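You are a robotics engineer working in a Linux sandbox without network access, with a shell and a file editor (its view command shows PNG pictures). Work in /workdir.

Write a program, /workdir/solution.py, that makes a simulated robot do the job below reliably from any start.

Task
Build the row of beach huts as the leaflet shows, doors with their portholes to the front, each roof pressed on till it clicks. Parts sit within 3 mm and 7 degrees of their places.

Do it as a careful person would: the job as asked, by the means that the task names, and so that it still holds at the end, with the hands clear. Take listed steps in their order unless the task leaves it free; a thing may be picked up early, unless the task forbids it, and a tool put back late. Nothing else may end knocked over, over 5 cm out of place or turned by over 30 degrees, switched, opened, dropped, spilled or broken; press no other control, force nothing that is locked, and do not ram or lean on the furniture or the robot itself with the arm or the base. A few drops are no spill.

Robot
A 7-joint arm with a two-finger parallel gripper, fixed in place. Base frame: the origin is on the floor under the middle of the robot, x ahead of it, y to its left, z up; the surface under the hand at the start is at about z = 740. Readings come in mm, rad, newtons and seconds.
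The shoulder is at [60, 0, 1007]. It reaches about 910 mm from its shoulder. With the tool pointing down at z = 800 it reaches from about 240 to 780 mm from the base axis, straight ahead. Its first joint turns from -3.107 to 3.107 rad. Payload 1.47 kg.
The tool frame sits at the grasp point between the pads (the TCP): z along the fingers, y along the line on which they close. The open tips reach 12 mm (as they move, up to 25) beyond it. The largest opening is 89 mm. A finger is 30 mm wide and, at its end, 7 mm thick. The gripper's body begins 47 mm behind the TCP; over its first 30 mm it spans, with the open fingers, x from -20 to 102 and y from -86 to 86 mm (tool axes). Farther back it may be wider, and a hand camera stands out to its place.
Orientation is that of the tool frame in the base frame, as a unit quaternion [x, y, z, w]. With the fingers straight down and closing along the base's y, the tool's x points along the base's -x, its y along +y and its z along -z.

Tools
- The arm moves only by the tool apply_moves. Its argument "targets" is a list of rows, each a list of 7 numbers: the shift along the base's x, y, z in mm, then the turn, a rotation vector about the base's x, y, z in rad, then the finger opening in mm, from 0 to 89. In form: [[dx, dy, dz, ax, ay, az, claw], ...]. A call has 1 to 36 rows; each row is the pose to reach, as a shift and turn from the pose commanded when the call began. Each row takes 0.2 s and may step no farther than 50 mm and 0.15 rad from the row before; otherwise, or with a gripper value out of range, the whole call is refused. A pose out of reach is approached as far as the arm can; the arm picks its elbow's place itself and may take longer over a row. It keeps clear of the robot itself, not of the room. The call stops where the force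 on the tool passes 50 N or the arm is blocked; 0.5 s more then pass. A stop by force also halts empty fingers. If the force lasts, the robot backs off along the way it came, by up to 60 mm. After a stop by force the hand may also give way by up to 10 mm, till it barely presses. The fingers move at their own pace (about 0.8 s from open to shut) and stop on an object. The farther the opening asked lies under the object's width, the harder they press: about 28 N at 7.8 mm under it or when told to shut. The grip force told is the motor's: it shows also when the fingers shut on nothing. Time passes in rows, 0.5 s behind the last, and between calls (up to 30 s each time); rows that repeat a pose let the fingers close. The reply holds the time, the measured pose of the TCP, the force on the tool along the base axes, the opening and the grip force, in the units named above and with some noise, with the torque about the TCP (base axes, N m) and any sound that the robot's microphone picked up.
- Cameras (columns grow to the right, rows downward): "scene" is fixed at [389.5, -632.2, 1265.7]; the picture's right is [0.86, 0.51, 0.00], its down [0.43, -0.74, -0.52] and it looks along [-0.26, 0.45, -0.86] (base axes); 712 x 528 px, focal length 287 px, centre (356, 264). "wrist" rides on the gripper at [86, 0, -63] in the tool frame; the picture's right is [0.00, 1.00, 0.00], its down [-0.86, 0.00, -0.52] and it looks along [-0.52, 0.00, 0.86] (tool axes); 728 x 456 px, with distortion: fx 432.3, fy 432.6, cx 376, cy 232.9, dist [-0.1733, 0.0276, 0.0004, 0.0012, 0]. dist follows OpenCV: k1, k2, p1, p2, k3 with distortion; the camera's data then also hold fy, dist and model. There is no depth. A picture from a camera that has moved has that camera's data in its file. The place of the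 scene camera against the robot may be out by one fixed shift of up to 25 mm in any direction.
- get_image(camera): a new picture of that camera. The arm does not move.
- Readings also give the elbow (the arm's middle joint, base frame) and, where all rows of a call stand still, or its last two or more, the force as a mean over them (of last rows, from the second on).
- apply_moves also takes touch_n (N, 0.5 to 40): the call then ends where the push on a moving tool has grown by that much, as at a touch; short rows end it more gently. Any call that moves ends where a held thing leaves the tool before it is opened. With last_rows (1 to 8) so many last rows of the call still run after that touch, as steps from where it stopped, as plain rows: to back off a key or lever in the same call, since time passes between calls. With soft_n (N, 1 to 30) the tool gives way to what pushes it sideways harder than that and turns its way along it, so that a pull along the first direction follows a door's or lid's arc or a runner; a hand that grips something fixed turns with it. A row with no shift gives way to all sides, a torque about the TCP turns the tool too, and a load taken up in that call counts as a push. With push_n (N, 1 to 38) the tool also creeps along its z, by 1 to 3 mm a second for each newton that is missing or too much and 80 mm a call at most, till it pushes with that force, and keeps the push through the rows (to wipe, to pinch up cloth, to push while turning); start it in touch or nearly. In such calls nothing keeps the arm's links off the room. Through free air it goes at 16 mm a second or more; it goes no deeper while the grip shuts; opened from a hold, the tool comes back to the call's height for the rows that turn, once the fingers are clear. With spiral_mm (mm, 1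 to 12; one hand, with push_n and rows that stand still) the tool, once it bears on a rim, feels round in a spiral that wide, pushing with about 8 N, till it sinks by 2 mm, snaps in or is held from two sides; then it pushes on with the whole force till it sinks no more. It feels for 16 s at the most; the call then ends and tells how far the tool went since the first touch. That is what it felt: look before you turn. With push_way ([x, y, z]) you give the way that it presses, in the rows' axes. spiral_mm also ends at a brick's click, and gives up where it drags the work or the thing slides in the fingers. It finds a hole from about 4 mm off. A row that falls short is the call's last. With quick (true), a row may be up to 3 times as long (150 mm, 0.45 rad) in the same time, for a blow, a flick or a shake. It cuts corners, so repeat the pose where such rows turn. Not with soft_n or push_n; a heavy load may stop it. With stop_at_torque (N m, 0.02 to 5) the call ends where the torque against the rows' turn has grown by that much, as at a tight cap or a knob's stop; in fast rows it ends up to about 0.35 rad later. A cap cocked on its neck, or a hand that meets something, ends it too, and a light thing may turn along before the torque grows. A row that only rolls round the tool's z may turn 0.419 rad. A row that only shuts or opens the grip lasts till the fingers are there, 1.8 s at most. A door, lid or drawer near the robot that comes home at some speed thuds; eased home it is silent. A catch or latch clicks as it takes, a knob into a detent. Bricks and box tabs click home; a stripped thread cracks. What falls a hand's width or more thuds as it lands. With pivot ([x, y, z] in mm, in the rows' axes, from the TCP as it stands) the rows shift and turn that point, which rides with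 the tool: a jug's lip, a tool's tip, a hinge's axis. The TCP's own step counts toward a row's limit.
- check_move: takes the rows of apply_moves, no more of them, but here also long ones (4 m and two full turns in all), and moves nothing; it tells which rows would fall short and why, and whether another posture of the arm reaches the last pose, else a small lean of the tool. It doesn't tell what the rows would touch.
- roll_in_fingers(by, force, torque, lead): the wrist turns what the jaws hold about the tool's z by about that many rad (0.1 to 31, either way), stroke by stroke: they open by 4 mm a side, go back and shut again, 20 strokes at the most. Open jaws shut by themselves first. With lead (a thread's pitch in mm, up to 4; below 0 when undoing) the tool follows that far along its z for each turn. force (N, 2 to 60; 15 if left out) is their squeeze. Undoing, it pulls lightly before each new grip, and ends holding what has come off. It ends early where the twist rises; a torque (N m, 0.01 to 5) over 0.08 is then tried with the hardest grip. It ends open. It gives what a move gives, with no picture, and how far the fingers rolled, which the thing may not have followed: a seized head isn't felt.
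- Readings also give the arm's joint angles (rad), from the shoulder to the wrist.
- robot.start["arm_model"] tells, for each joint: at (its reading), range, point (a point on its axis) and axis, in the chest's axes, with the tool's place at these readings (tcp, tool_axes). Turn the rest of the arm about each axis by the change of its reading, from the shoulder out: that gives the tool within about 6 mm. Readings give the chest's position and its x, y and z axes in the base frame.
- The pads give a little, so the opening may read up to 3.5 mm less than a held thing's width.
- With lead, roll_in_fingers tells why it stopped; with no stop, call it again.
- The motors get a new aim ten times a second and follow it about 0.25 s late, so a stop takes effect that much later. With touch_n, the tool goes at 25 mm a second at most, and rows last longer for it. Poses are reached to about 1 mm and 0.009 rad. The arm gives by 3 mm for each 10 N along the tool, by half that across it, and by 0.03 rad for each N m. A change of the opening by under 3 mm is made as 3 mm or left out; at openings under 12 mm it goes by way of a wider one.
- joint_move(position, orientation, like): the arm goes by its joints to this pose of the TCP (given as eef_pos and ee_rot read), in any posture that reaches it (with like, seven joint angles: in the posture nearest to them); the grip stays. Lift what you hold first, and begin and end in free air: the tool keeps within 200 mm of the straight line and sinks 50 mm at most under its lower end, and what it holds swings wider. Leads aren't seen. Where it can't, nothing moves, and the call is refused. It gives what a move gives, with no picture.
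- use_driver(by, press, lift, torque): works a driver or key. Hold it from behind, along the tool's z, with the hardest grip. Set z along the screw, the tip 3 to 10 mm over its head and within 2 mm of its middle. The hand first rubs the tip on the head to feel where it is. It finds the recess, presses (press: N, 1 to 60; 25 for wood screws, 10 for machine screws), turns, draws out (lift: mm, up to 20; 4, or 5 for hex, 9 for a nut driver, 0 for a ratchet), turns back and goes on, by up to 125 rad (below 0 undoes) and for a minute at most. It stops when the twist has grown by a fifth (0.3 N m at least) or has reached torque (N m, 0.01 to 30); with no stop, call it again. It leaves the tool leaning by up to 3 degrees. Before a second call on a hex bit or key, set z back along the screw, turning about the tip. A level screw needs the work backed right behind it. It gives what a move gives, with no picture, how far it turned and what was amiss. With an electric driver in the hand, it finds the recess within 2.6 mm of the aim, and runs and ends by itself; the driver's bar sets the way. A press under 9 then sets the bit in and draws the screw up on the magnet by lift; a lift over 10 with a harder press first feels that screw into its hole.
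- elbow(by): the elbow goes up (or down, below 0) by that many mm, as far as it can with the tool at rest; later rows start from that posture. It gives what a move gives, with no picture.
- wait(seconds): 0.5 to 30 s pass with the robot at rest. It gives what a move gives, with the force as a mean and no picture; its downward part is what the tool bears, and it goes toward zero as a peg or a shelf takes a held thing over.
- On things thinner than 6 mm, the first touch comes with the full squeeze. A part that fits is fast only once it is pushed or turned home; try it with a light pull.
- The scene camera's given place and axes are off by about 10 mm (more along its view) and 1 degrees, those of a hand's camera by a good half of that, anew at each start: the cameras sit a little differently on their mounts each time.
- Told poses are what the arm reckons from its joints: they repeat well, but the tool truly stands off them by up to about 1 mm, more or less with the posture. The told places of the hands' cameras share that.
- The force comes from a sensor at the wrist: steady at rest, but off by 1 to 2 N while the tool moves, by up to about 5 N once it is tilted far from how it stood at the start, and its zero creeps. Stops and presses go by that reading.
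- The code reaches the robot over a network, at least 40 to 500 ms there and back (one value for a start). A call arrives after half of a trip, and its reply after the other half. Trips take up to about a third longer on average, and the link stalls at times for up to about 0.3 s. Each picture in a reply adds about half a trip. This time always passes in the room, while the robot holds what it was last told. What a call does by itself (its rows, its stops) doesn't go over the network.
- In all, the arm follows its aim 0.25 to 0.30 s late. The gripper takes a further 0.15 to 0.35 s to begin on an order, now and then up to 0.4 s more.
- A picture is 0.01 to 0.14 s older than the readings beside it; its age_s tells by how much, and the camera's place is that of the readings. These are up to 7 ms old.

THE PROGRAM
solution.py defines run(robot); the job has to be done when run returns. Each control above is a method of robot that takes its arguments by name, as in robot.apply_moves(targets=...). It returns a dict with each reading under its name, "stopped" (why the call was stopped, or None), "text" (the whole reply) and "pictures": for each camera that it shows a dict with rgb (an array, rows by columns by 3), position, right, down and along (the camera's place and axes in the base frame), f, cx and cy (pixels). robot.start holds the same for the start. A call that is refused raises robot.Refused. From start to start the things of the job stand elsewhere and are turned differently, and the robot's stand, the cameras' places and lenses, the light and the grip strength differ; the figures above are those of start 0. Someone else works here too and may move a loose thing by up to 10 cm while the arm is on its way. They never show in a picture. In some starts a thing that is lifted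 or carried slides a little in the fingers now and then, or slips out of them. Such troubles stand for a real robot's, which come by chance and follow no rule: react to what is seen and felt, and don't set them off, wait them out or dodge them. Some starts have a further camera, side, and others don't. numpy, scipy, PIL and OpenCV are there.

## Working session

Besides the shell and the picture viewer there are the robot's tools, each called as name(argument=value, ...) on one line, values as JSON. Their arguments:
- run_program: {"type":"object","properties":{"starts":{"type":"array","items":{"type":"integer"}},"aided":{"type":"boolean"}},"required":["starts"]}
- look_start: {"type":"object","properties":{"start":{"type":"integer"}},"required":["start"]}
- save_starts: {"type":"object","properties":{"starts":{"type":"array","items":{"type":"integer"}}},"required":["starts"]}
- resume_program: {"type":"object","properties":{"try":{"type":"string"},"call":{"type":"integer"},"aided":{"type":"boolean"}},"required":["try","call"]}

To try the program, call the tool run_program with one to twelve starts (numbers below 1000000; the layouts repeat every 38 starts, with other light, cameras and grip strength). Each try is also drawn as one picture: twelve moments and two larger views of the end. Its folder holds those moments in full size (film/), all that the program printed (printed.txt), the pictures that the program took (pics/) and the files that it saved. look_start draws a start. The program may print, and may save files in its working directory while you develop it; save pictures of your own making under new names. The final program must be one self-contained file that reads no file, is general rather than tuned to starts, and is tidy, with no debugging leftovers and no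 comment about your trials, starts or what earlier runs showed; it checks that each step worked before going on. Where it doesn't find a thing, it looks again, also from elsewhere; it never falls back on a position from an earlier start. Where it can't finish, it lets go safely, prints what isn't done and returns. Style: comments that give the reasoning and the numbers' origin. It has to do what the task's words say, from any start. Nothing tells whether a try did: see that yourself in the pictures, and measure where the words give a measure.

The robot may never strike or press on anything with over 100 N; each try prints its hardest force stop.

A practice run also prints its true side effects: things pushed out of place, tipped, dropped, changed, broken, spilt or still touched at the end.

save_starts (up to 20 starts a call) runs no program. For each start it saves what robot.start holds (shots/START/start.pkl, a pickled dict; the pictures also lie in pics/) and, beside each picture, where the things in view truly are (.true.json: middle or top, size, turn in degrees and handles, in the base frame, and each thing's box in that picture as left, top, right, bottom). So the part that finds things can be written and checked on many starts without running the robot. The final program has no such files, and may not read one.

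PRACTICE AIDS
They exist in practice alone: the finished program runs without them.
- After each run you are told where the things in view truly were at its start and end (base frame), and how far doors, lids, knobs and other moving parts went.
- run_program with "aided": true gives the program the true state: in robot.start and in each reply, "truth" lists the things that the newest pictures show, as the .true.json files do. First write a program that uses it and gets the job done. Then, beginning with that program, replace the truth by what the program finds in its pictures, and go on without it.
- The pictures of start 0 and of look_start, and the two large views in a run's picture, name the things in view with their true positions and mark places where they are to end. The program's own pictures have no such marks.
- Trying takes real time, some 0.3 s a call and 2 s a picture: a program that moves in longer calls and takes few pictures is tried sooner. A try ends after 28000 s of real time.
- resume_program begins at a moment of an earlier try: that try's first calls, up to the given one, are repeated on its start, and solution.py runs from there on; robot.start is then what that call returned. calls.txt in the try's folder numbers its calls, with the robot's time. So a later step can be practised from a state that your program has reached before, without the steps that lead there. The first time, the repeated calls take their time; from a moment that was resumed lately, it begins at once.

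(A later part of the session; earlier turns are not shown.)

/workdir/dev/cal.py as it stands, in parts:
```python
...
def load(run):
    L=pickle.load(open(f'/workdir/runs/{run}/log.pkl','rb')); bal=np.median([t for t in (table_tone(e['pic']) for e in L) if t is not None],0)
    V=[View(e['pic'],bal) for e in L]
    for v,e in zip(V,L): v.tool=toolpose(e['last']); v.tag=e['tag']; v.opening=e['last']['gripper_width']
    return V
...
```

```bash
cd /workdir; cat src/b_kit.py src/c_see.py
```

```text
PAINT_TABLE = {
    "table": ((0, 0, 0), (0.07, 0.025, 0.3)),
    "felt": ((0, -0.11, -0.25), (0.08, 0.03, 0.35)),
    "wood": ((0.55, -0.08, 0.05), (0.15, 0.04, 0.4)),
    "sand": ((0.5, 0.03, 0.25), (0.12, 0.04, 0.3)),
    "plank": ((0.25, -0.1, 0.05), (0.12, 0.04, 0.3)),
    "brown": ((0.5, -0.14, -0.5), (0.2, 0.06, 0.45)),
    "hole": ((0.4, -0.1, -1.4), (0.4, 0.1, 0.7)),
    "white": ((0, -0.09, 0.15), (0.17, 0.03, 0.35)),
    "slate": ((-0.15, -0.1, -0.7), (0.15, 0.04, 0.45)),
    "black": ((-0.1, -0.1, -1.6), (0.3, 0.08, 0.5)),
    "red": ((0.95, -0.55, -0.8), (0.3, 0.15, 0.5)),
    "yellow": ((1.5, 0.4, -0.5), (0.4, 0.2, 0.5)),
    "green": ((-0.4, 0.5, -0.8), (0.25, 0.25, 0.6)),
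    "blue": ((-1.1, -0.1, -0.6), (0.3, 0.08, 0.6)),
    "orange": ((1.3, -0.1, -0.2), (0.35, 0.1, 0.35)),
}
PAINTS = list(PAINT_TABLE)
PAINT_TONE, PAINT_SPREAD = np.array(list(PAINT_TABLE.values()), np.float32).transpose(1, 0, 2)


def chamfered(xs, ys, z0, z1, c):
    """A block whose edges at the end z1 are chamfered by c."""
    inner = box((xs[0] + c, xs[1] - c), (ys[0] + c, ys[1] - c), [z1])
    return np.vstack([box(xs, ys, (z0, z1 - math.copysign(c, z1 - z0))), inner])


def facing(corners, axis):
    """Corners of a solid that was made about z, turned so that its z lies along axis."""
    return apply(pose(turn=swing(EZ, axis)), corners)


def ball(radius, at):
    return lathe([(radius * math.sin(a), -radius * math.cos(a)) for a in np.arange(0.3, 3, 0.51)], 12, at)


def peg(radius, length):
    return lathe([(radius - 0.8, -length), (radius, 0.8 - length), (radius, 0)], 20)


def sector(profile, start, end, pieces):
    return np.array([r * level(a) + z * EZ for r, z in profile
                     for a in np.linspace(start, end, pieces + 1)])


HUT_X = (-111, -37, 37, 111)


def beach_solids():
    solids = [("sand", box(both(148), both(75), (-20, 0))),
              ("plank", box(both(145), (-12, 73), (0, 0.15))),
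              ("hole", box(both(12.5, -95), both(5.5, -47), (0, 0.05))),
              ("hole", box(both(5.5, 115), both(5.5, -47), (0, 0.05))),
              ("hole", lathe([(3.4, 0), (3.4, 0.05)], 16, (45, -47, 0))),
              ("brown", lathe([(6.7, 0), (6.7, 11.2), (5.7, 12.2)], 24, (-22, -47, 0)))]
    return solids + [("wood", chamfered(both(21.5, x), (26.6, 53.7), 0, 6.6, 1.2)) for x in HUT_X]


def hut_solids(colour):
    solids = [(colour, box(both(22), (22, 26), (0, 52)))]
    solids += [("white", box(both(3, x), (26, 26.3), (0, 52))) for x in (-14, 0, 14)]
    for s in (-1, 1):
        solids += [(colour, box((22 * s, 26 * s), both(26), (0, 52))),
                   (colour, box((13 * s, 22 * s), (-26, -23.2), (0, 51.6))),
                   (colour, box((16 * s, 22 * s), (-17.2, -14.2), (0, 51.6))),
                   (colour, box((16 * s, 22 * s), (13.8, 16.8), (0, 51.6))),
                   ("white", box((13 * s, 17 * s), (-26.3, -26), (0, 52)))]
        solids += [("white", box((26 * s, 26.3 * s), both(3, y), (0, 52))) for y in (-14, 0, 14)]
    return solids


def door_solids(colour):
    def disc(radius, proud):
        return facing(lathe([(radius, 2.5), (radius, 2.5 + proud)], 20), -EY) + 35 * EZ
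    return [(colour, box(both(21.5), both(2.5), (0, 51))),
            ("white", disc(7.5, 0.05)), ("slate", disc(5, 0.1))]


def roof_solids():
    return [("slate", np.vstack([box(both(30), both(28.5), (0, 2)), box(both(7.2), both(28.5), [22])])),
            ("white", box(both(7.2), both(28.5), (22, 22.2))),
            ("hole", lathe([(3.4, 22.2), (3.4, 22.25)], 16)),
            ("slate", chamfered(both(21.5), both(13.5), 0, -7, 1.2))]


def finial_solids():
    return [("wood", peg(3, 12)),
            ("white", lathe([(6.5, 0), (6.5, 9), (3.8, 12)])),
            ("white", lathe([(3.8, 12), (4.8, 16), (0.9, 28)], 20))]


def parasol_solids():
    canopy = [(0, 33), (20, 33), (20, 41), (12, 47.5), (0, 51)]
    return [("wood", peg(3, 10)), ("white", lathe([(6, 0), (6, 3)], 20)),
            ("white", lathe([(3, 3), (3, 33)], 16))] + [
        (("white", "orange")[i % 2], sector(canopy, 30 * DEG * i, 30 * DEG * (i + 1), 3))
        for i in range(12)]


def buoy_solids():
    tube = [(12.5 + 5 * math.cos(a), 5 + 5 * math.sin(a)) for a in np.arange(12) * 30 * DEG]
    return [(("white", "red")[i // 2 % 2], sector(tube, 22.5 * DEG * i, 22.5 * DEG * (i + 1), 1))
            for i in range(16)]


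def boat_solids():
    def plan(outline, zs):
        return np.array([(x, s * y, z) for x, y in outline for s in (-1, 1) for z in zs])
    hull = [(-28, 11), (0, 13.5), (8, 12.3), (31, 0.8)]
    deck = [(-26, 9), (0, 11.3), (7.5, 10.2), (26, 0.5)]
    return [("blue", plan(hull, (0, 14))), ("brown", plan(deck, (14, 14.05))),
            ("white", box(both(2.5, -13.5), both(11.5), (14, 14.3))),
            ("white", box(both(2.5, 5), both(11.5), (14, 14.3))),
            ("wood", chamfered(both(12), both(5), 0, -8, 1))]


def gull_solids():
    body = lathe([(1.5, -7.5), (4, -5.5), (5.5, -1), (4.5, 5), (0.8, 14.5)], 12)
    return [("brown", chamfered(both(5), both(5), 0, -8, 1)),
            ("brown", chamfered(both(7), both(7), 0, 31, 1)),
            ("white", facing(body, EX) + 36 * EZ), ("white", ball(4, (-5.5, 0, 44)))]

GROUND = {"table": 0.3, "felt": 0.3, "wood": 0.15, "sand": 0.05, "plank": 0.05, "black": 0.1, "hole": 0.05}

# ----------------------------------------------------------------------------------------
# Pictures, and fitting models to them
# ----------------------------------------------------------------------------------------


class Body:
    """A thing in the room: its kind, model and pose."""

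    def __init__(self, kind, shape, T, colour=""):
        self.kind, self.shape, self.T, self.colour = kind, shape, T, colour

    def __str__(self):
        return f"{self.colour} {self.kind}".strip()

    def at(self, T):
        return Body(self.kind, self.shape, T, self.colour)

    @property
    def middle(self):
        return apply(self.T, self.shape.middle)

    def distance(self, points, cap=30.0):
        """Signed distances of points from the body, told up to cap."""
        out = np.full(len(points), cap)
        near = norm(points - self.middle) < self.shape.radius + cap
        if near.any():
            local = apply(inverse(self.T), points[near])
            out[near] = np.minimum(self.shape.distance(local), cap)
        return out

    def cast(self, eye, rays):
        """Depth along each ray (inf for a miss) and the paint there (-1 for a miss)."""
        depth, paint = np.full(len(rays), np.inf), np.full(len(rays), -1)
        to = self.middle - eye
        near = (rays @ to) ** 2 > to @ to - self.shape.radius ** 2
        if near.any():
            d, face = self.shape.cast(apply(inverse(self.T), eye), rays[near] @ self.T[:3, :3])
            depth[near], paint[near] = d, np.where(face < 0, -1, self.shape.paint[face])
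        return depth, paint


def cast(bodies, eye, rays):
    depth, paint = np.full(len(rays), np.inf), np.full(len(rays), -1)
    for body in bodies:
        d, p = body.cast(eye, rays)
        paint, depth = np.where(d < depth, p, paint), np.minimum(d, depth)
    return depth, paint


def tones(rgb):
    """Colours as (warmth, greenness, lightness) in logarithms, so that light only shifts them."""
    mix = np.array([[1, -0.5, 1 / 3], [0, 1, 1 / 3], [-1, -0.5, 1 / 3]], np.float32)
    return np.log(rgb + np.float32(4)) @ mix


def table_tone(picture):
    """The tone of the green table top, the picture's white balance; None if little shows."""
    t = tones(cv2.blur(picture["rgb"], (5, 5))[::4, ::4].astype(np.float32)).reshape(-1, 3)
    top = (abs(t[:, 0] - 0.05) < 0.25) & (abs(t[:, 1] - 0.13) < 0.07) & (t[:, 2] > 3.7)
    return np.median(t[top], 0) if top.mean() > 0.05 else None


def misfit(tone, paint):
    """Squared distance of tones from paints, in units of those paints' spread."""
    return (((tone - PAINT_TONE[paint]) / PAINT_SPREAD[paint]) ** 2).sum(-1)


class View:
    """One picture, with where its camera stood."""

    def __init__(self, picture, balance, mount=np.eye(4)):
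        axes = np.array([picture["right"], picture["down"], picture["along"]]).T
        self.told = pose(picture["position"], Rotation.from_matrix(axes).as_matrix())
        self.cam = self.told @ mount
        self.focal = np.array([picture["f"], picture.get("fy", picture["f"])])
        self.centre = np.array([picture["cx"], picture["cy"]])
        self.dist = np.array(picture.get("dist", np.zeros(5)), float)
        self.rgb = cv2.GaussianBlur(picture["rgb"].astype(np.float32), (0, 0), 0.7)
        self.size = np.array(self.rgb.shape[1::-1])
        self.balance = np.array(balance, np.float32)
        self.blinds = []    # the fingers, which hide part of the picture

    @property
    def eye(self):
        return self.cam[:3, 3]

    def project(self, points):
        c = (points - self.eye) @ self.cam[:3, :3]
        xy = np.clip(c[..., :2] / np.maximum(c[..., 2:], 1e-3), -3, 3)
        return self._distort(xy) * self.focal + self.centre

    def _distort(self, xy):
        k1, k2, p1, p2, k3 = self.dist
        x, y = xy[..., 0], xy[..., 1]
        r = x * x + y * y
        skew = np.stack([2 * p1 * x * y + p2 * (r + 2 * x * x),
                         p1 * (r + 2 * y * y) + 2 * p2 * x * y], -1)
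        return xy * (1 + r * (k1 + r * (k2 + r * k3)))[..., None] + skew

    def rays(self, pixels):
        aim = (np.asarray(pixels, float) - self.centre) / self.focal
        xy = aim.copy()
        for _ in range(12):
            xy += aim - self._distort(xy)
        return unit(np.concatenate([xy, np.ones_like(xy[..., :1])], -1) @ self.cam[:3, :3].T)

    def within(self, pixels, margin=0):
        return ((pixels >= margin) & (pixels <= self.size - 1 - margin)).all(-1)

    def read(self, pixels):
        """Colours at a two-dimensional array of pixels."""
        return cv2.remap(self.rgb, pixels.astype(np.float32), None, cv2.INTER_LINEAR,
                         borderMode=cv2.BORDER_REPLICATE)

    def tone(self, rgb):
        return tones(rgb) - self.balance


class Outline:
    """The edges of a body that a view should show, and the picture's edges near each."""

    def __init__(self, view, body, others, reach):
        point, along, paints = self._expected(view, body, others)
        pixel = view.project(point)
        keep = view.within(pixel, 4)
        self.point, along, self.paints, self.pixel = (
            a[keep] for a in (point, along, paints, pixel))
        self.count = len(self.point)
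        if not self.count:
            self.slope, self.offset, self.strength = np.zeros((0, 3)), *np.zeros((2, 0, 2 * reach + 1))
            return
        # moves[:, i] is how the pixel moves for 1 mm along axis i.
        moves = (view.project(self.point[:, None] + 0.1 * np.eye(3)) - self.pixel[:, None]) * 10
        across = np.cross(self.point - view.eye, along)
        tangent = unit(np.einsum("ni,nij->nj", along, moves))
        normal = tangent[:, ::-1] * (1, -1)
        normal *= np.sign(np.einsum("ni,nij,nj->n", across, moves, normal))[:, None]
        self.normal = normal
        self.slope = np.einsum("nij,nj->ni", moves, normal)
        self._find_edges(view, normal, tangent, reach)

    @staticmethod
    def _expected(view, body, others):
        shape, eye = body.shape, apply(inverse(body.T), view.eye)
        point, along, n1, n2 = shape.edges.transpose(1, 0, 2)
        front1, front2 = (((point - eye) * n).sum(1) < 0 for n in (n1, n2))
        keep = (front1 != front2) | (front1 & ((n1 * n2).sum(1) < 0.85))
        point, along = point[keep], along[keep]
        # A ray past either side of an edge tells whether it shows, and what lies beside it.
        across, far = 0.1 * unit(np.cross(point - eye, along)), norm(point - eye)
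        (da, fa), (db, fb) = (shape.cast(eye, unit(point + s * across - eye)) for s in (-1, 1))
        paints = np.stack([np.where(f < 0, -1, shape.paint[f]) for f in (fa, fb)], 1)
        shows = (np.maximum(da, db) > far - 0.6) & (np.minimum(da, db) > far - 3)
        shows &= np.minimum(da, db) < far + 3
        real = (paints[:, 0] != paints[:, 1]) | (np.maximum(da, db) > far + 3)
        real |= (shape.planes[fa, :3] * shape.planes[fb, :3]).sum(1) < 0.85
        keep = shows & real
        point, along = apply(body.T, point[keep]), along[keep] @ body.T[:3, :3].T
        hidden = cast(list(others) + view.blinds, view.eye, unit(point - view.eye))[0]
        clear = hidden > far[keep] - 1
        return point[clear], along[clear], paints[keep][clear]

    def _find_edges(self, view, normal, tangent, reach):
        steps = np.arange(-reach - 3, reach + 4)[None, :, None]
        line = self.pixel[:, None] + steps * normal[:, None]
        rgb = sum(view.read(line + k * tangent[:, None]) for k in (-1.2, 0, 1.2)) / 3
        change = norm(rgb[:, 2:] - rgb[:, :-2])
        before, here, after = change[:, 1:-3], change[:, 2:-2], change[:, 3:-1]
        peak = (here >= before) & (here > after)
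        bend = np.minimum(before - 2 * here + after, -1e-6)
        self.offset = steps[:, 3:-3, 0] + np.clip(0.5 * (before - after) / bend, -0.5, 0.5)
        contrast = here / (rgb[:, 3:-3].mean(2) + 25)
        strength = peak * contrast ** 2 / (contrast ** 2 + 0.1 ** 2)
        # An edge counts for more where the colours beside it are the expected ones.
        tone = view.tone(rgb)
        for side, beside in enumerate((tone[:, :-6], tone[:, 6:])):
            own, other = self.paints[:, side, None], self.paints[:, 1 - side, None]
            like = 1 / (1 + (misfit(beside, np.where(own < 0, other, own)) / 12) ** 2)
            strength *= np.where(own < 0, 1 - 0.5 * like, 0.15 + 0.85 * like)
        self.strength = strength

    def motion(self, about):
        """Pixels that each edge moves for a shift (mm) and for a turn (rad) about a point."""
        return np.hstack([self.slope, np.cross(self.point - about, self.slope)])


def align(outlines, motion, stiffness, lag, reach):
    """The step in the unknowns that lays the outlines on the pictures' edges.

    motion tells how each edge moves with the unknowns; stiffness and lag draw them towards
    their expected values. Each round pairs edges anew, within a narrower window.
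    """
    offset = np.vstack([o.offset for o in outlines])
    strength = np.vstack([o.strength for o in outlines])
    step, rows = np.zeros(len(lag)), np.arange(len(offset))
    for window in np.geomspace(reach / 2, max(0.7, reach / 6), 6):
        like = strength * np.exp(-0.5 * ((offset - (motion @ step)[:, None]) / window) ** 2)
        best = like.argmax(1)
        weight = like[rows, best] / max(1.0, window)
        firmness = motion.T @ (motion * weight[:, None]) + stiffness
        step = np.linalg.solve(firmness, motion.T @ (weight * offset[rows, best]) + stiffness @ lag)
    return step, like[rows, best], firmness


def nudged(body, step):
    return shifted(turned(body.T, step[3:], body.middle), step[:3])


def refine(body, views, others=(), spread=(5, 5, 5, 0.2, 0.2, 0.2), reaches=(8, 4, 3), axes=np.eye(3)):
    """Moves a body onto its edges in the views; returns the share of its edges that are met.

    spread is how far (mm, rad; along and about the axes) the pose may be from the given one.
    """
    first, frame = body.at(body.T), np.kron(np.eye(2), axes)
    stiffness = frame @ np.diag(np.array(spread, float) ** -2) @ frame.T
    for reach in reaches:
        outlines = [Outline(view, body, others, reach) for view in views]
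        if sum(o.count for o in outlines) < 10:
            return 0.0
        lag = np.r_[first.middle - body.middle, turn_between(body.T, first.T)]
        motion = np.vstack([o.motion(body.middle) for o in outlines])
        step, met, body.firmness = align(outlines, motion, stiffness, lag, reach)
        body.T = nudged(body, step)
    return met.mean()
```

```bash
cd /workdir; cat src/d_find.py dev/tools.py dev/lib0.py
```

```text
class Evidence:
    """Per pixel of a view, the log odds of each paint against the furniture's own colours."""

    def __init__(self, view):
        self.view, self.tone, self.odds = view, view.tone(view.rgb), {}
        self.ground = sum(self._density(PAINTS.index(p)) * share for p, share in GROUND.items())
        self.free = np.ones(self.tone.shape[:2], bool)

    def _density(self, paint):
        # Heavy tails and a floor, since glare and coloured shadows stray far.
        return (1 + misfit(self.tone, paint) / 8) ** -5.5 / PAINT_SPREAD[paint].prod() + 0.3

    def of(self, paint):
        if paint not in self.odds:
            self.odds[paint] = np.clip(np.log(self._density(paint) / self.ground), -3, 3)
        return np.where(self.free, self.odds[paint], np.minimum(self.odds[paint], 0))


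def imprint(view, body, grain):
    """Pixels that a body covers, about grain mm apart, with the paint and depth at each."""
    corners = view.project(apply(body.T, body.shape.all))
    gap = grain * view.focal[0] / norm(body.middle - view.eye)
    low, high = np.maximum(corners.min(0), -50), np.minimum(corners.max(0), view.size + 50)
    pixels = np.mgrid[low[0]:high[0]:gap, low[1]:high[1]:gap].reshape(2, -1).T + gap / 2
    depth, paint = body.cast(view.eye, view.rays(pixels))
    return pixels[paint >= 0], paint[paint >= 0], depth[paint >= 0]


def odds_maps(evidence, shape):
    maps = np.zeros((len(PAINTS), *evidence.free.shape), np.float32)
    for paint in np.unique(shape.paint):
        maps[paint] = evidence.of(paint)
    maps[:, (0, -1)] = maps[:, :, (0, -1)] = 0
    return maps


def colour_score(views, maps, body, shifts, grain):
    """For each shift of the body, the log odds summed over the area (mm2) that it covers."""
    score = np.zeros(len(shifts))
    for view, odds in zip(views, maps):
        pixels, paint, _ = imprint(view, body, grain)
        slide = view.project(body.middle + shifts) - view.project(body.middle)
        u, v = (np.clip((pixels[:, i] + slide[:, i, None] + 0.5).astype(int), 0, view.size[i] - 1)
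                for i in (0, 1))
        score += odds[paint, v, u].sum(1) * grain ** 2
    return score / len(views)


def search(model, turns, near, evidence, others, floors, span=12, keep=5):
    """The pose of a model near a point that best explains the pictures: (body, score, edges met)."""
    views, shape = [e.view for e in evidence], model.shape
    maps = [odds_maps(e, shape) for e in evidence]
    grain = shape.radius / 11
    steps = np.linspace(-span, span, 9)
    shifts = box(steps, steps, np.array(floors) - floors[0])
    tried = []
    for R in turns:
        at = np.r_[near[:2] - (R @ shape.middle)[:2], floors[0] - (shape.all @ R[2]).min()]
        body = model.at(pose(at, R))
        score = colour_score(views, maps, body, shifts, grain)
        tried.append((score.max(), body.at(shifted(body.T, shifts[score.argmax()]))))
    found = []
    for _, body in sorted(tried, key=lambda t: -t[0])[:keep]:
        met = refine(body, views, others, spread=(5, 5, 4, 0.25, 0.25, 0.25), reaches=(8, 5, 3))
        found.append((body, colour_score(views, maps, body, np.zeros((1, 3)), grain / 1.5)[0], met))
    return max(found, key=lambda f: max(f[1], 1) * f[2])


def rest_turns(leans, yaws, period=360):
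    """Rotations for each lean (a rotation vector in degrees), turned about the vertical."""
    return [(pose(turn=yaw * DEG * EZ) @ pose(turn=np.array(lean) * DEG))[:3, :3]
            for lean in leans for yaw in np.arange(yaws) * period / yaws]

import pickle,sys,os
exec(''.join(open(f'/workdir/src/{f}').read() for f in sorted(os.listdir('/workdir/src')) if f.endswith('.py') and f[0] in 'abcdefgh'))
np.set_printoptions(precision=2,suppress=True,linewidth=200)
def draw(view,bodies,others=(),box_=None,sc=3,gain=200.,dots=True):
    if box_ is None:
        px=np.vstack([view.project(apply(b.T,b.shape.all)) for b in bodies]); lo=np.maximum(px.min(0)-10,0).astype(int); hi=np.minimum(px.max(0)+10,view.size).astype(int)
    else: lo,hi=np.array(box_[:2]),np.array(box_[2:])
    if (hi-lo).min()<5: return np.zeros((10,10,3),np.uint8)
    if sc>20: sc=sc/(hi-lo).max()
    im=view.rgb[lo[1]:hi[1],lo[0]:hi[0],::-1]; im=cv2.resize(im,None,fx=sc,fy=sc,interpolation=cv2.INTER_CUBIC); im=np.ascontiguousarray((255*np.clip(im/gain,0,1)**0.7).astype(np.uint8))
    for b in bodies:
        o=Outline(view,b,[x for x in list(others)+list(bodies) if x is not b],3)
        if not o.count: continue
        ok=(o.strength*np.exp(-.5*(o.offset/.7)**2)).max(1)
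        for p,k in zip((o.pixel-lo+.5)*sc-.5,ok):
            cv2.circle(im,tuple(np.round(p*8).astype(int).tolist()),8 if sc>1.6 else 4,(255,255,0) if k>.15 else (255,0,255),-1,cv2.LINE_AA,3)
    return im
def sheet(ims,cols,out='v/a.png'):
    h=max(i.shape[0] for i in ims); w=max(i.shape[1] for i in ims)
    ims=[cv2.copyMakeBorder(i,0,h-i.shape[0],0,w-i.shape[1],0) for i in ims]
    while len(ims)%cols: ims.append(ims[0]*0)
    cv2.imwrite(out,np.vstack([np.hstack(ims[i:i+cols]) for i in range(0,len(ims),cols)]))
def toolpose(r): return pose(r['eef_pos'],Rotation.from_quat(r['ee_rot']).as_matrix())
import numpy as np, cv2, math, pickle, time
from scipy.spatial.transform import Rotation as Rot
np.set_printoptions(precision=2,suppress=True,linewidth=200)
CAM_AT=np.array([86.4,0,-63.4]); 
CAM_AX=Rot.from_matrix(np.array([[0,1,0],[-0.856,0,-0.517],[-0.517,0,0.856]]).T).as_matrix()  # cols right, down, along in tool
def down(yaw):
    c,s=math.cos(yaw),math.sin(yaw)
    return np.array([[-c,-s,0],[-s,c,0],[0,0,-1.]])
def rot(v): return Rot.from_rotvec(v).as_matrix()
class Kin:
    def __init__(s,start):
        m=start['arm_model']; c=np.array(start['chest position'])
        s.at=np.array(m['at']); s.P=np.array(m['point'])+c; s.A=np.array(m['axis']); s.A/=np.linalg.norm(s.A,axis=1)[:,None]
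        s.tcp=np.array(m['tcp'])+c; s.R=Rot.from_matrix(np.array(m['tool_axes']).T).as_matrix(); s.lo,s.hi=np.array(m['range']).T
        s.K=np.array([np.cross(np.eye(3),a) for a in s.A]); s.K2=s.K@s.K
    def fk(s,q):
        n=len(q); R=np.tile(np.eye(3),(n,1,1)); t=np.zeros((n,3)); P=[];A=[]
        for i in range(7):
            p=R@s.P[i]+t; P.append(p); A.append(R@s.A[i]); d=(q[:,i]-s.at[i])[:,None,None]
            R=R@(np.eye(3)+np.sin(d)*s.K[i]+(1-np.cos(d))*s.K2[i]); t=p-R@s.P[i]
        return R@s.tcp+t,R@s.R,np.stack(P,1),np.stack(A,1)
    def ik(s,p,R):
        tw=np.array([0,.3,-.3,.6,-.6,.9,-.9]); n=len(tw)
        b=math.atan2(p[1],p[0]-60); q=np.tile([b,.4,0,1.3,0,1.3,0],(n,1)); q[:,2]=tw; q[:,0]-=tw*.6
        fr=[0,1,3,4,5,6]
        for it in range(40):
            x,Q,P,A=s.fk(q)
            e=np.c_[(p-x)/300,Rot.from_matrix(R@Q.transpose(0,2,1)).as_rotvec()]
            J=np.concatenate([np.cross(A,x[:,None]-P)/300,A],2).transpose(0,2,1)[:,:,fr]
            dq=np.linalg.solve(J.transpose(0,2,1)@J+1e-3*np.eye(6),(J.transpose(0,2,1)@e[:,:,None]))[:,:,0]
            q[:,fr]+=dq/np.maximum(1,np.abs(dq).max(1)/.5)[:,None]
            q[:,3]=np.clip(q[:,3],0.3,3)
        q=(q+np.pi)%(2*np.pi)-np.pi
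        mar=np.minimum(q-s.lo,s.hi-q).min(1)
        cost=np.abs(tw)+10*np.maximum(0,.25-mar)+1e3*(mar<0.02)+1e3*(np.linalg.norm(e,axis=1)>2e-3)+.3*np.abs(q[:,4])
        i=np.argmin(cost)
        return q[i] if cost[i]<100 else None
class Arm:
    def __init__(s,robot):
        s.r=robot; s.take(robot.start); s.claw=89.; s.kin=Kin(robot.start); s.log=[]
    def take(s,r):
        s.last=r; s.p=np.array(r['eef_pos'],float); s.R=Rot.from_quat(r['ee_rot']).as_matrix(); return r
    def goto(s,p=None,R=None,claw=None,step=40,rstep=0.13,**kw):
        p=s.p if p is None else np.array(p,float); R=s.R if R is None else R
        if claw is not None: s.claw=claw
        d=p-s.p; rv=Rot.from_matrix(R@s.R.T).as_rotvec()
        n=max(1,int(math.ceil(max(np.linalg.norm(d)/step,np.linalg.norm(rv)/rstep))))
        m=min(n,36)
        rows=[[*(d*i/n),*(rv*i/n),s.claw] for i in range(1,m+1)]
        r=s.take(s.r.apply_moves(targets=[[float(x) for x in q] for q in rows],**kw))
        if n>m and not r['stopped']: return s.goto(p,R,claw,step,rstep,**kw)
        return r
    def jump(s,p,R,safe=960):
        p=np.array(p,float); q=s.kin.ik(p,R)
        if q is None: print('no ik',p); return False
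        if s.p[2]<safe-5: s.goto([s.p[0],s.p[1],safe])
        u=p.copy(); u[2]=max(p[2],safe); q2=s.kin.ik(u,R)
        if q2 is None or abs(q2[6]-q[6])>1: q2=q
        try: s.take(s.r.joint_move(position=u.tolist(),orientation=Rot.from_matrix(R).as_quat().tolist(),like=q2.tolist()))
        except s.r.Refused as e: print('refused',e); return False
        a=np.array(s.last['joint angles'])
        s.goto(p,R); return True
    def snap(s,cam='wrist',tag=''):
        r=s.r.get_image(camera=cam); s.log.append(dict(tag=tag,cam=cam,pic=r['pictures'][cam],read={k:v for k,v in r.items() if k not in('pictures',)},last={k:v for k,v in s.last.items() if k!='pictures'})); return r
    def save(s): pickle.dump(s.log,open('log.pkl','wb'))
    def view(s,p,az,el,dist,tag=''):
        p=np.array(p,float); az=math.radians(az); el=math.radians(el)
        h=np.array([math.cos(az),math.sin(az),0]); a=h*math.cos(el)-np.array([0,0,math.sin(el)]); r=np.array([-h[1],h[0],0])
        R=np.array([r,np.cross(a,r),a]).T@CAM_AX.T
        H=np.array([[x,y,z] for x,y,z in [(15,52,12),(-15,52,12),(15,-52,12),(-15,-52,12),(108,0,-60),(-54,0,-80),(0,86,-50),(0,-86,-50),(-40,0,-285),(40,0,-285)]])
        while (p-a*dist+(H-CAM_AT)@R.T)[:,2].min()<812: dist+=5
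        if s.jump(p-a*dist-R@CAM_AT,R,safe=900): s.snap(tag=tag)
```

```bash
cd /workdir; cat dev/cal.py; cat /tmp/fit1.py; cat solution.py | tail -70
```

```text
exec(open('/workdir/dev/tools.py').read())
sys.path.insert(0,"/workdir/dev")
CAM0=pose([86.3,0,-63.3],Rotation.from_matrix(np.array([[0,1,0],[-0.856,0,-0.517],[-0.517,0,0.856]]).T).as_matrix())
def calib(views,body,own=(0.01,0.0001),reaches=(20,12,6,3,3),bases=None,verbose=True):
    n=len(views); mount=np.eye(4); ex=[np.eye(4) for v in views]; bases=bases or [v.told for v in views]
    st=np.diag(np.r_[[20]*3,[.2]*3,[8]*3,[.02]*3,([own[0]]*3+[own[1]]*3)*n]**-2.)
    acc=np.zeros(12+6*n)
    for reach in reaches:
        for v,b,e in zip(views,bases,ex): v.cam=b@mount@e
        os_=[Outline(v,body,[],reach) for v in views]; M=[]
        for i,(o,v) in enumerate(zip(os_,views)):
            m=np.zeros((o.count,12+6*n)); m[:,:6]=o.motion(body.middle); c=-o.motion(v.eye)@np.kron(np.eye(2),v.cam[:3,:3]); m[:,6:12]=c; m[:,12+6*i:18+6*i]=c; M.append(m)
        step,met,F=align(os_,np.vstack(M),st,-acc,reach); acc+=step
        body.T=nudged(body,step[:6]); mount=mount@pose(step[6:9],step[9:12]); ex=[e@pose(step[12+6*i:15+6*i],step[15+6*i:18+6*i]) for i,e in enumerate(ex)]
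        if verbose: print(reach,met.mean().round(3),acc[:6],acc[6:9],acc[9:12]*1e3)
    for v,b,e in zip(views,bases,ex): v.cam=b@mount@e
    return mount,acc[12:].reshape(-1,6)*[1,1,1,1e3,1e3,1e3]
def faces(body,views,others=()):
    """least-squares offset of every face (mm, + = outwards) from the edge residuals"""
    S=body.shape; P=len(S.planes); A=[];b=[];W=[]
    for v in views:
        o=Outline(v,body,others,4)
        if not o.count: continue
        like=o.strength*np.exp(-.5*(o.offset/1.5)**2); k=like.argmax(1); r=np.arange(len(k)); loc=apply(inverse(body.T),o.point)
        for p,sl,off,w in zip(loc,o.slope@body.T[:3,:3],o.offset[r,k],like[r,k]):
            e=S.edges[norm(S.edges[:,0]-p).argmin()]; row=np.zeros(P)
            on=abs(S.planes[:,:3]@p+S.planes[:,3])<.01
            U=np.linalg.pinv(e[2:]); c=sl@U; ok=True
            for n,cc in zip(e[2:],c):
                f=np.flatnonzero(on&(S.planes[:,:3]@n>.9999))
                if len(f): row[f[0]]+=cc
            A.append(row);b.append(off);W.append(w)
    A,b,W=map(np.array,(A,b,W)); H=A.T@(A*W[:,None]); x=np.linalg.solve(H+np.eye(P)*2,A.T@(W*b)); sd=np.sqrt(np.diag(np.linalg.inv(H+np.eye(P)*2)))
    for s,(a,z) in enumerate(zip(S.first,S.first[1:]+[P])):
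        t=f'{s} {PAINTS[S.paint[a]]}: '
        if z-a>14: k=sd[a:z]<.4; n=S.planes[a:z][k]; 
        if z-a>14:
            g=abs(n[:,2])<.1
            if g.sum()>4: t+='round dx,dy,dr '+str(np.linalg.lstsq(np.c_[n[g,:2],np.ones(g.sum())],x[a:z][k][g])[0])
        for f in range(a,z):
            n=S.planes[f]; ax=abs(n[:3]).argmax()
            if sd[f]<.25 and abs(n[ax])>.999 and (z-a<=14 or ax==2): t+=f" {'xyz'[ax]}{-n[3]*n[ax]:.1f}>{(-n[3]+x[f])*n[ax]:.2f}"
            elif sd[f]<.25 and z-a<=14: t+=f" ({n[0]:.1f},{n[1]:.1f},{n[2]:.1f}){x[f]:+.2f}"
        print(t)
def load(run):
    L=pickle.load(open(f'/workdir/runs/{run}/log.pkl','rb')); bal=np.median([t for t in (table_tone(e['pic']) for e in L) if t is not None],0)
    V=[View(e['pic'],bal) for e in L]
    for v,e in zip(V,L): v.tool=toolpose(e['last']); v.tag=e['tag']; v.opening=e['last']['gripper_width']
    return V
import rect as _r
def rectv(v,B,xr,yr,z,sc,grid=10):
    w=dict(rgb=np.clip(v.rgb,0,255).astype(np.uint8),f=v.focal[0],fy=v.focal[1],cx=v.centre[0],cy=v.centre[1],dist=v.dist)
    return _r.rect(w,B,xr,yr,z,sc,v.cam,grid)
def ready(run,at,yaw,idx):
    V=load(run); B=Body('beach',Shape(beach_solids(),4),pose([*at,760],[0,0,yaw*DEG]))
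    m,ex=calib([V[i] for i in idx],B,own=(.3,.001),verbose=False)
    for i,v in enumerate(V):
        if i not in idx: v.cam=v.told@m
    return V,B,m
def side(v,T):
    """frame whose x-y plane holds the axis z of T (as y) and faces the camera"""
    z=T[:3,2]; x=unit(np.cross(z,v.eye-T[:3,3])); return pose(T[:3,3],np.array([x,z,np.cross(x,z)]).T)
exec(open('/workdir/dev/cal.py').read())
import time
V,B,m=ready('008_start32',(475,-348),-141,range(12))
W,B2,m2=ready('008_start10',(391,-355),-130,range(3,10)); print(B2.T[:3,3],m2[:3,3])
J=[('hut',hut_solids('green'),V,[12,13,14,15],(539,-25),rest_turns([(0,0,0)],24),[748]),
('door',door_solids('yellow'),V,[20,21,22,23],(293,-477),rest_turns([(0,0,0)],24),[750]),
('roof',roof_solids(),V,[44,45,46,47],(661,-47),rest_turns([(0,0,0)],12,180),[748]),
('boat',boat_solids(),V,[24,25,26,27],(71,-541),rest_turns([(37,0,0),(-37,0,0)],24),[740,748]),
('gull',gull_solids(),V,[28,29,30,31],(2,-509),rest_turns([(0,-86,0)],24),[740]),
('gull2',gull_solids(),W,[23,24,25],(310,-653),rest_turns([(0,0,0)],24),[748]),
('parasol',parasol_solids(),W,[26,27,28,29],(138,-489),rest_turns([(0,0,0)],6,60),[748]),
('finial',finial_solids(),V,[35,36,37],(29,-549),rest_turns([(90,0,0)],24),[740]),
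('buoy',buoy_solids(),V,[21,32,33,34,48,49,50],(245,-626),rest_turns([(0,0,0)],6,90),[748]),
]
res={}
for n,sol,VV,idx,near,turns,fl in J:
    if len(sys.argv)>1 and n not in sys.argv[1:]: continue
    t=time.time(); M=Body(n,Shape(sol),np.eye(4)); t1=time.time()
    vs=[VV[i] for i in idx]; vs=[v for v in vs if v.within(v.project(np.r_[near,760.]),20)]
    b,sc,met=search(M,turns,np.array(near),[Evidence(v) for v in vs],[],fl)
    print('==',n,len(vs),b.middle,Rotation.from_matrix(b.T[:3,:3]).as_euler('xyz',True),'low %.2f'%apply(b.T,b.shape.all)[:,2].min(),round(sc),met.round(2),'t %.2f %.2f'%(t1-t,time.time()-t1),len(M.shape.planes),len(M.shape.edges),len(M.shape.skin))
    if n in('hut','door','roof','boat','gull','gull2'): faces(b,vs)
    res[n]=[draw(v,[b],sc=390) for v in vs[:(2 if len(sys.argv)==1 else 5)]]
sheet(sum(res.values(),[]),5)
        tw=np.array([0,.3,-.3,.6,-.6,.9,-.9]); n=len(tw)
        b=math.atan2(p[1],p[0]-60); q=np.tile([b,.4,0,1.3,0,1.3,0],(n,1)); q[:,2]=tw; q[:,0]-=tw*.6
        fr=[0,1,3,4,5,6]
        for it in range(40):
            x,Q,P,A=s.fk(q)
            e=np.c_[(p-x)/300,Rot.from_matrix(R@Q.transpose(0,2,1)).as_rotvec()]
            J=np.concatenate([np.cross(A,x[:,None]-P)/300,A],2).transpose(0,2,1)[:,:,fr]
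            dq=np.linalg.solve(J.transpose(0,2,1)@J+1e-3*np.eye(6),(J.transpose(0,2,1)@e[:,:,None]))[:,:,0]
            q[:,fr]+=dq/np.maximum(1,np.abs(dq).max(1)/.5)[:,None]
            q[:,3]=np.clip(q[:,3],0.3,3)
        q=(q+np.pi)%(2*np.pi)-np.pi
        mar=np.minimum(q-s.lo,s.hi-q).min(1)
        cost=np.abs(tw)+10*np.maximum(0,.25-mar)+1e3*(mar<0.02)+1e3*(np.linalg.norm(e,axis=1)>2e-3)+.3*np.abs(q[:,4])
        i=np.argmin(cost)
        return q[i] if cost[i]<100 else None
class Arm:
    def __init__(s,robot):
        s.r=robot; s.take(robot.start); s.claw=89.; s.kin=Kin(robot.start); s.log=[]
    def take(s,r):
        s.last=r; s.p=np.array(r['eef_pos'],float); s.R=Rot.from_quat(r['ee_rot']).as_matrix(); return r
    def goto(s,p=None,R=None,claw=None,step=40,rstep=0.13,**kw):
        p=s.p if p is None else np.array(p,float); R=s.R if R is None else R
        if claw is not None: s.claw=claw
        d=p-s.p; rv=Rot.from_matrix(R@s.R.T).as_rotvec()
        n=max(1,int(math.ceil(max(np.linalg.norm(d)/step,np.linalg.norm(rv)/rstep))))
        m=min(n,36)
        rows=[[*(d*i/n),*(rv*i/n),s.claw] for i in range(1,m+1)]
        r=s.take(s.r.apply_moves(targets=[[float(x) for x in q] for q in rows],**kw))
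        if n>m and not r['stopped']: return s.goto(p,R,claw,step,rstep,**kw)
        return r
    def jump(s,p,R,safe=960):
        p=np.array(p,float); q=s.kin.ik(p,R)
        if q is None: print('no ik',p); return False
        if s.p[2]<safe-5: s.goto([s.p[0],s.p[1],safe])
        u=p.copy(); u[2]=max(p[2],safe); q2=s.kin.ik(u,R)
        if q2 is None or abs(q2[6]-q[6])>1: q2=q
        try: s.take(s.r.joint_move(position=u.tolist(),orientation=Rot.from_matrix(R).as_quat().tolist(),like=q2.tolist()))
        except s.r.Refused as e: print('refused',e); return False
        a=np.array(s.last['joint angles'])
        s.goto(p,R); return True
    def snap(s,cam='wrist',tag=''):
        r=s.r.get_image(camera=cam); s.log.append(dict(tag=tag,cam=cam,pic=r['pictures'][cam],read={k:v for k,v in r.items() if k not in('pictures',)},last={k:v for k,v in s.last.items() if k!='pictures'})); return r
    def save(s): pickle.dump(s.log,open('log.pkl','wb'))
    def view(s,p,az,el,dist,tag=''):
        p=np.array(p,float); az=math.radians(az); el=math.radians(el)
        h=np.array([math.cos(az),math.sin(az),0]); a=h*math.cos(el)-np.array([0,0,math.sin(el)]); r=np.array([-h[1],h[0],0])
        R=np.array([r,np.cross(a,r),a]).T@CAM_AX.T
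        H=np.array([[x,y,z] for x,y,z in [(15,52,12),(-15,52,12),(15,-52,12),(-15,-52,12),(108,0,-60),(-54,0,-80),(0,86,-50),(0,-86,-50),(-40,0,-285),(40,0,-285)]])
        while (p-a*dist+(H-CAM_AT)@R.T)[:,2].min()<812: dist+=5
        if s.jump(p-a*dist-R@CAM_AT,R,safe=900): s.snap(tag=tag)
def run(robot):
    A=Arm(robot)
    T=robot.start['truth']; T=T['things'] if isinstance(T,dict) else T
    g=lambda n:[t for t in T if t['name']==n]
    b=g('model beach')[0]; c=np.array(b['centre']); y=b['yaw']; ex=np.array([math.cos(math.radians(y)),math.sin(math.radians(y)),0]); ey=np.array([-ex[1],ex[0],0])
    back=y+90
    for d,az,el,di in [(0,0,60,270),(0,25,70,250),(0,-25,45,260),(-75,0,60,150),(75,0,60,150),(-75,-60,60,170),(75,60,60,170),(-60,90,65,200),(60,-90,65,200),(-75,0,85,150),(75,0,85,150),(0,180,80,230)]:
        A.view(c+ex*d-ey*10,back+az,el,di,'base')
    for n in ['green beach hut','red beach hut','yellow hut door','rowing boat','gull post','parasol']:
        p=np.array(g(n)[0]['centre']); bear=math.degrees(math.atan2(p[1],p[0]))
        for az,el in [(15,75),(-50,50),(60,50),(-10,35)]: A.view(p,bear+az,el,110,n)
    for t in g('finial')[:3]:
        p=np.array(t['centre']); bear=math.degrees(math.atan2(p[1],p[0]))
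        for az,el in [(15,75),(-50,50),(60,40)]: A.view(p,bear+az,el,110,'finial')
    p=np.array(g('blue beach hut')[0]['centre'])+ey*90-[0,0,12]; bear=math.degrees(math.atan2(p[1],p[0]))
    for az,el in [(15,70),(-50,50),(70,50),(-15,35)]: A.view(p,bear+az,el,130,'roof')
    p=np.array(g('red hut door')[0]['centre'])-ey*70+ex*20-[0,0,20]
    for az,el in [(15,70),(-50,60),(70,60)]: A.view(p,back+az,el,280,'tray')
    A.view(c+ey*230+[0,0,120],back+10,30,330,'leaflet')
    A.save()
```

View /workdir/start0/pics/000_scene.png

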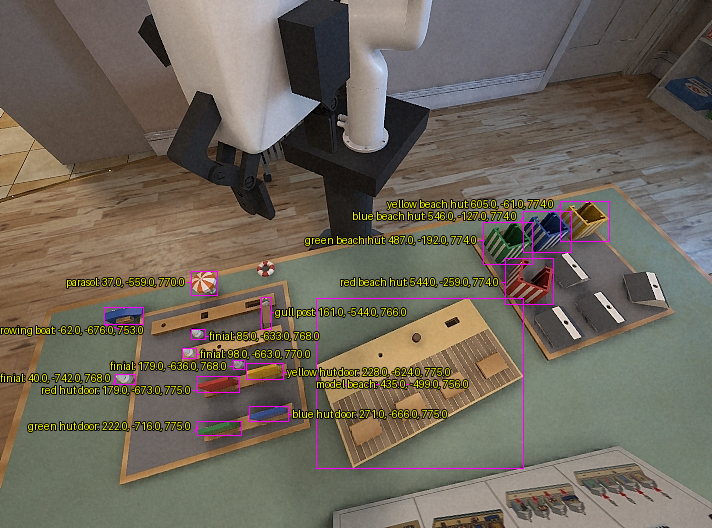

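View /workdir/start0/pics/000_wrist.png

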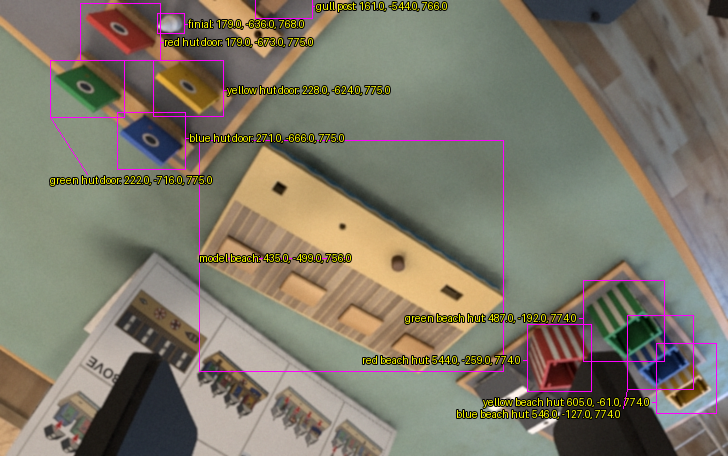

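```bash
cd /workdir; ls runs/008_start32 runs/008_start32/pics | head -40; cat runs/008_start32/printed.txt | head -80; ls shots/3 shots/3/pics; python3 -c "
import json;print(json.dumps(json.load(open('shots/3/pics/000_scene.true.json')))[:3500])"
```

```text
runs/008_start32:
calls.txt
film
film.png
log.pkl
pics
printed.txt
solution.py

runs/008_start32/pics:
000_scene.json
000_scene.png
000_wrist.json
000_wrist.png
004_wrist.json
004_wrist.png
008_wrist.json
008_wrist.png
012_wrist.json
012_wrist.png
015_wrist.json
015_wrist.png
020_wrist.json
020_wrist.png
025_wrist.json
025_wrist.png
030_wrist.json
030_wrist.png
035_wrist.json
035_wrist.png
040_wrist.json
040_wrist.png
045_wrist.json
045_wrist.png
049_wrist.json
049_wrist.png
055_wrist.json
055_wrist.png
060_wrist.json
060_wrist.png
no ik [ 314.73 -688.63  830.98]
shots/3:
pics
start.pkl

shots/3/pics:
000_scene.json
000_scene.png
000_scene.true.json
000_wrist.json
000_wrist.png
000_wrist.true.json
{"time_s": 0.0, "things": [{"name": "model beach", "centre": [465.0, -318.0, 756.0], "size": [296.0, 150.0, 32.0], "yaw": -128.0, "tilt": 0, "foot_top_z": [740.0, 772.0], "box": [345, 255, 510, 375]}, {"name": "red beach hut", "centre": [612.0, -122.0, 774.0], "size": [52.0, 52.0, 52.0], "yaw": -133.0, "tilt": 0, "foot_top_z": [748.0, 800.0], "box": [516, 250, 564, 287]}, {"name": "yellow hut door", "centre": [293.0, -477.0, 775.0], "size": [43.0, 5.0, 51.0], "yaw": -135.0, "tilt": 0, "foot_top_z": [750.0, 801.0], "box": [296, 326, 322, 336]}, {"name": "finial", "centre": [6.0, -502.0, 760.0], "size": [13.0, 13.0, 40.0], "yaw": 175.0, "tilt": 0, "foot_top_z": [740.0, 780.0], "box": [185, 262, 196, 269]}, {"name": "yellow beach hut", "centre": [681.0, 71.0, 774.0], "size": [52.0, 52.0, 52.0], "yaw": -139.0, "tilt": 0, "foot_top_z":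 [748.0, 800.0], "box": [583, 196, 629, 231]}, {"name": "blue hut door", "centre": [336.0, -520.0, 775.0], "size": [43.0, 5.0, 51.0], "yaw": -135.0, "tilt": 0, "foot_top_z": [750.0, 801.0], "box": [301, 359, 327, 367]}, {"name": "finial", "centre": [226.0, -512.0, 768.0], "size": [13.0, 13.0, 40.0], "yaw": 60.0, "tilt": 0, "foot_top_z": [748.0, 788.0], "box": [267, 324, 275, 331]}, {"name": "green beach hut", "centre": [548.0, -44.0, 774.0], "size": [52.0, 52.0, 52.0], "yaw": -139.0, "tilt": 0, "foot_top_z": [748.0, 800.0], "box": [504, 206, 547, 241]}, {"name": "red hut door", "centre": [244.0, -527.0, 775.0], "size": [43.0, 5.0, 51.0], "yaw": -135.0, "tilt": 0, "foot_top_z": [750.0, 801.0], "box": [257, 334, 286, 343]}, {"name": "finial", "centre": [205.0, -454.0, 770.0], "size": [13.0, 13.0, 40.0], "yaw": 159.0, "tilt": 1, "foot_top_z": [750.0, 790.0], "box": [277, 293, 284, 301]}, {"name": "blue beach hut", "centre": [615.0, 14.0, 774.0], "size": [52.0, 52.0, 52.0], "yaw": -139.0, "tilt": 0, "foot_top_z": [748.0, 800.0], "box": [543, 201, 588, 236]}, {"name": "green hut door", "centre": [286.0, -569.0, 775.0], "size": [43.0, 5.0, 51.0], "yaw": -135.0, "tilt": 0, "foot_top_z": [750.0, 801.0], "box": [261, 368, 291, 376]}, {"name": "finial", "centre": [147.0, -491.0, 768.0], "size": [13.0, 13.0, 40.0], "yaw": 102.0, "tilt": 0, "foot_top_z": [748.0, 788.0], "box": [242, 293, 250, 300]}, {"name": "rowing boat", "centre": [340.0, -610.0, 751.0], "size": [59.0, 27.0, 22.0], "yaw": 23.0, "tilt": 0, "foot_top_z": [740.0, 762.0], "box": [271, 398, 305, 416]}, {"name": "gull post", "centre": [115.0, -394.0, 768.0], "size": [27.0, 14.0, 56.0], "yaw": -169.0, "tilt": 0, "foot_top_z": [740.0, 796.0], "box": [254, 243, 271, 258]}, {"name": "parasol", "centre": [228.0, -612.0, 778.0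], "size": [40.0, 40.0, 61.0], "yaw": 53.0, "tilt": 0, "foot_top_z": [748.0, 809.0], "box": [221, 363, 245, 387]}]}
```

```bash
cd /workdir; cat > /tmp/dist.py <<'E'
import json,glob,pickle,numpy as np,math,cv2
np.set_printoptions(precision=2,suppress=True,linewidth=200)
im=np.full((700,1400,3),255,np.uint8); im2=np.full((700,700,3),255,np.uint8)
col={'hut door':(0,0,255),'beach hut':(0,160,0),'finial':(120,120,120),'boat':(255,0,0),'gull':(0,100,160),'parasol':(0,160,255),'roof':(0,0,0),'buoy':(255,0,255)}
for s in range(38):
    T={}
    for f in glob.glob(f'shots/{s}/pics/*.true.json'):
        for t in json.load(open(f))['things']: T[(t['name'],tuple(t['centre']))]=t
    b=[t for t in T.values() if t['name']=='model beach'][0]; a=math.radians(b['yaw']); R=np.array([[math.cos(a),math.sin(a)],[-math.sin(a),math.cos(a)]])
    st=pickle.load(open(f'shots/{s}/start.pkl','rb'))
    o=R@(-np.array(b['centre'][:2])); 
    cv2.putText(im,str(s),(int(700+o[0]*.7),int(150-o[1]*.7)),0,.4,(0,0,0))
    if s<8 or s in(12,35): print(s,st['eef_pos'],st['chest position'],list(st['pictures']),np.array(st['pictures']['scene']['position']),b['centre'],b['yaw'])
    for t in T.values():
        p=R@(np.array(t['centre'][:2])-b['centre'][:2]); c=[v for k,v in col.items() if k in t['name']]
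        if c: cv2.circle(im,(int(700+p[0]*.7),int(150-p[1]*.7)),3,c[0],-1)
cv2.rectangle(im,(700-104,150-52),(700+104,150+52),(0,0,0))
for x in range(-600,700,100): cv2.putText(im,str(x),(int(700+x*.7)-10,20),0,.4,(0,0,0))
for y in range(-700,200,100): cv2.putText(im,str(y),(240,int(150-y*.7)),0,.4,(0,0,0))
cv2.imwrite('v/a.png',im[:,230:1170])
print(st['arm_model'])
E
python3 /tmp/dist.py
```

```text
0 [240.5, -475.3, 1067.8] [-0.1, -0.1, 1007.0] ['scene', 'wrist'] [ 389.5 -632.2 1265.7] [435.0, -499.0, 756.0] -126.0
1 [293.7, -348.4, 1063.6] [0.0, 0.1, 1007.1] ['scene', 'wrist', 'side'] [ 227.9 -496.9 1421.8] [520.0, -429.0, 756.0] -135.0
2 [314.3, -287.5, 1006.1] [0.1, -0.0, 1007.0] ['scene', 'wrist'] [ 394.2 -487.6 1263.3] [361.0, -296.0, 756.0] -129.0
3 [462.7, 16.3, 1001.5] [-0.1, 0.0, 1007.0] ['scene', 'wrist'] [ 393.7 -490.2 1422.6] [465.0, -318.0, 756.0] -128.0
4 [449.0, -111.1, 1005.7] [0.0, -0.0, 1007.0] ['scene', 'wrist', 'side'] [ 405.  -636.7 1423.5] [368.0, -374.0, 756.0] -135.0
5 [161.1, -352.9, 987.0] [0.0, -0.0, 1007.0] ['scene', 'wrist'] [ 390.4 -491.2 1263. ] [532.0, -319.0, 756.0] -132.0
6 [243.8, -473.4, 998.3] [0.1, 0.0, 1007.1] ['scene', 'wrist', 'side'] [ 400.2  469.2 1274.2] [495.0, -430.0, 756.0] -136.0
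7 [374.0, -375.1, 1028.4] [-0.0, -0.1, 1006.8] ['scene', 'wrist', 'side'] [ 392.4 -635.  1424.6] [534.0, -390.0, 756.0] -128.0
12 [428.9, -173.8, 1020.5] [-0.3, 0.1, 1006.8] ['scene', 'wrist', 'side'] [ 236.8  487.5 1266.8] [514.0, 142.0, 756.0] -89.0
35 [87.5, 345.9, 1074.9] [0.1, 0.1, 1007.1] ['scene', 'wrist', 'side'] [ 227.3  497.6 1420.6] [364.0, 377.0, 756.0] -40.0
{'at': [-1.51529, -0.4023, 0.00401, 2.23455, 0.00122, 1.30917, 1.62961], 'range': [[-3.05433, 3.05433], [-2.02458, 2.05949], [-3.05433, 3.05433], [-0.05236, 3.15905], [-3.05433, 3.05433], [-1.65806, 3.10669], [-3.05433, 3.05433]], 'point': [[60.0, 0.0, 0.0], [60.0, 0.0, 0.0], [53.6, 114.6, 269.6], [56.5, 66.3, 290.2], [77.3, -284.0, 276.5], [77.3, -284.0, 276.5], [81.7, -359.9, 179.6]], 'axis': [[0.0, 0.0, 1.0], [0.9985, 0.0555, 0.0], [-0.0217, 0.391, 0.9202], [0.9982, 0.0592, -0.0016], [0.0567, -0.9644, -0.2584], [0.9983, 0.0588, -0.0004], [-0.0003, -0.0003, -1.0]], 'slides': [False, False, False, False, False, False, False], 'tcp': [81.6, -359.9, 29.8], 'tool_axes': [[-1.0, -0.0001, 0.0003], [-0.0001, 1.0, -0.0003], [-0.0003, -0.0003, -1.0]]}
```

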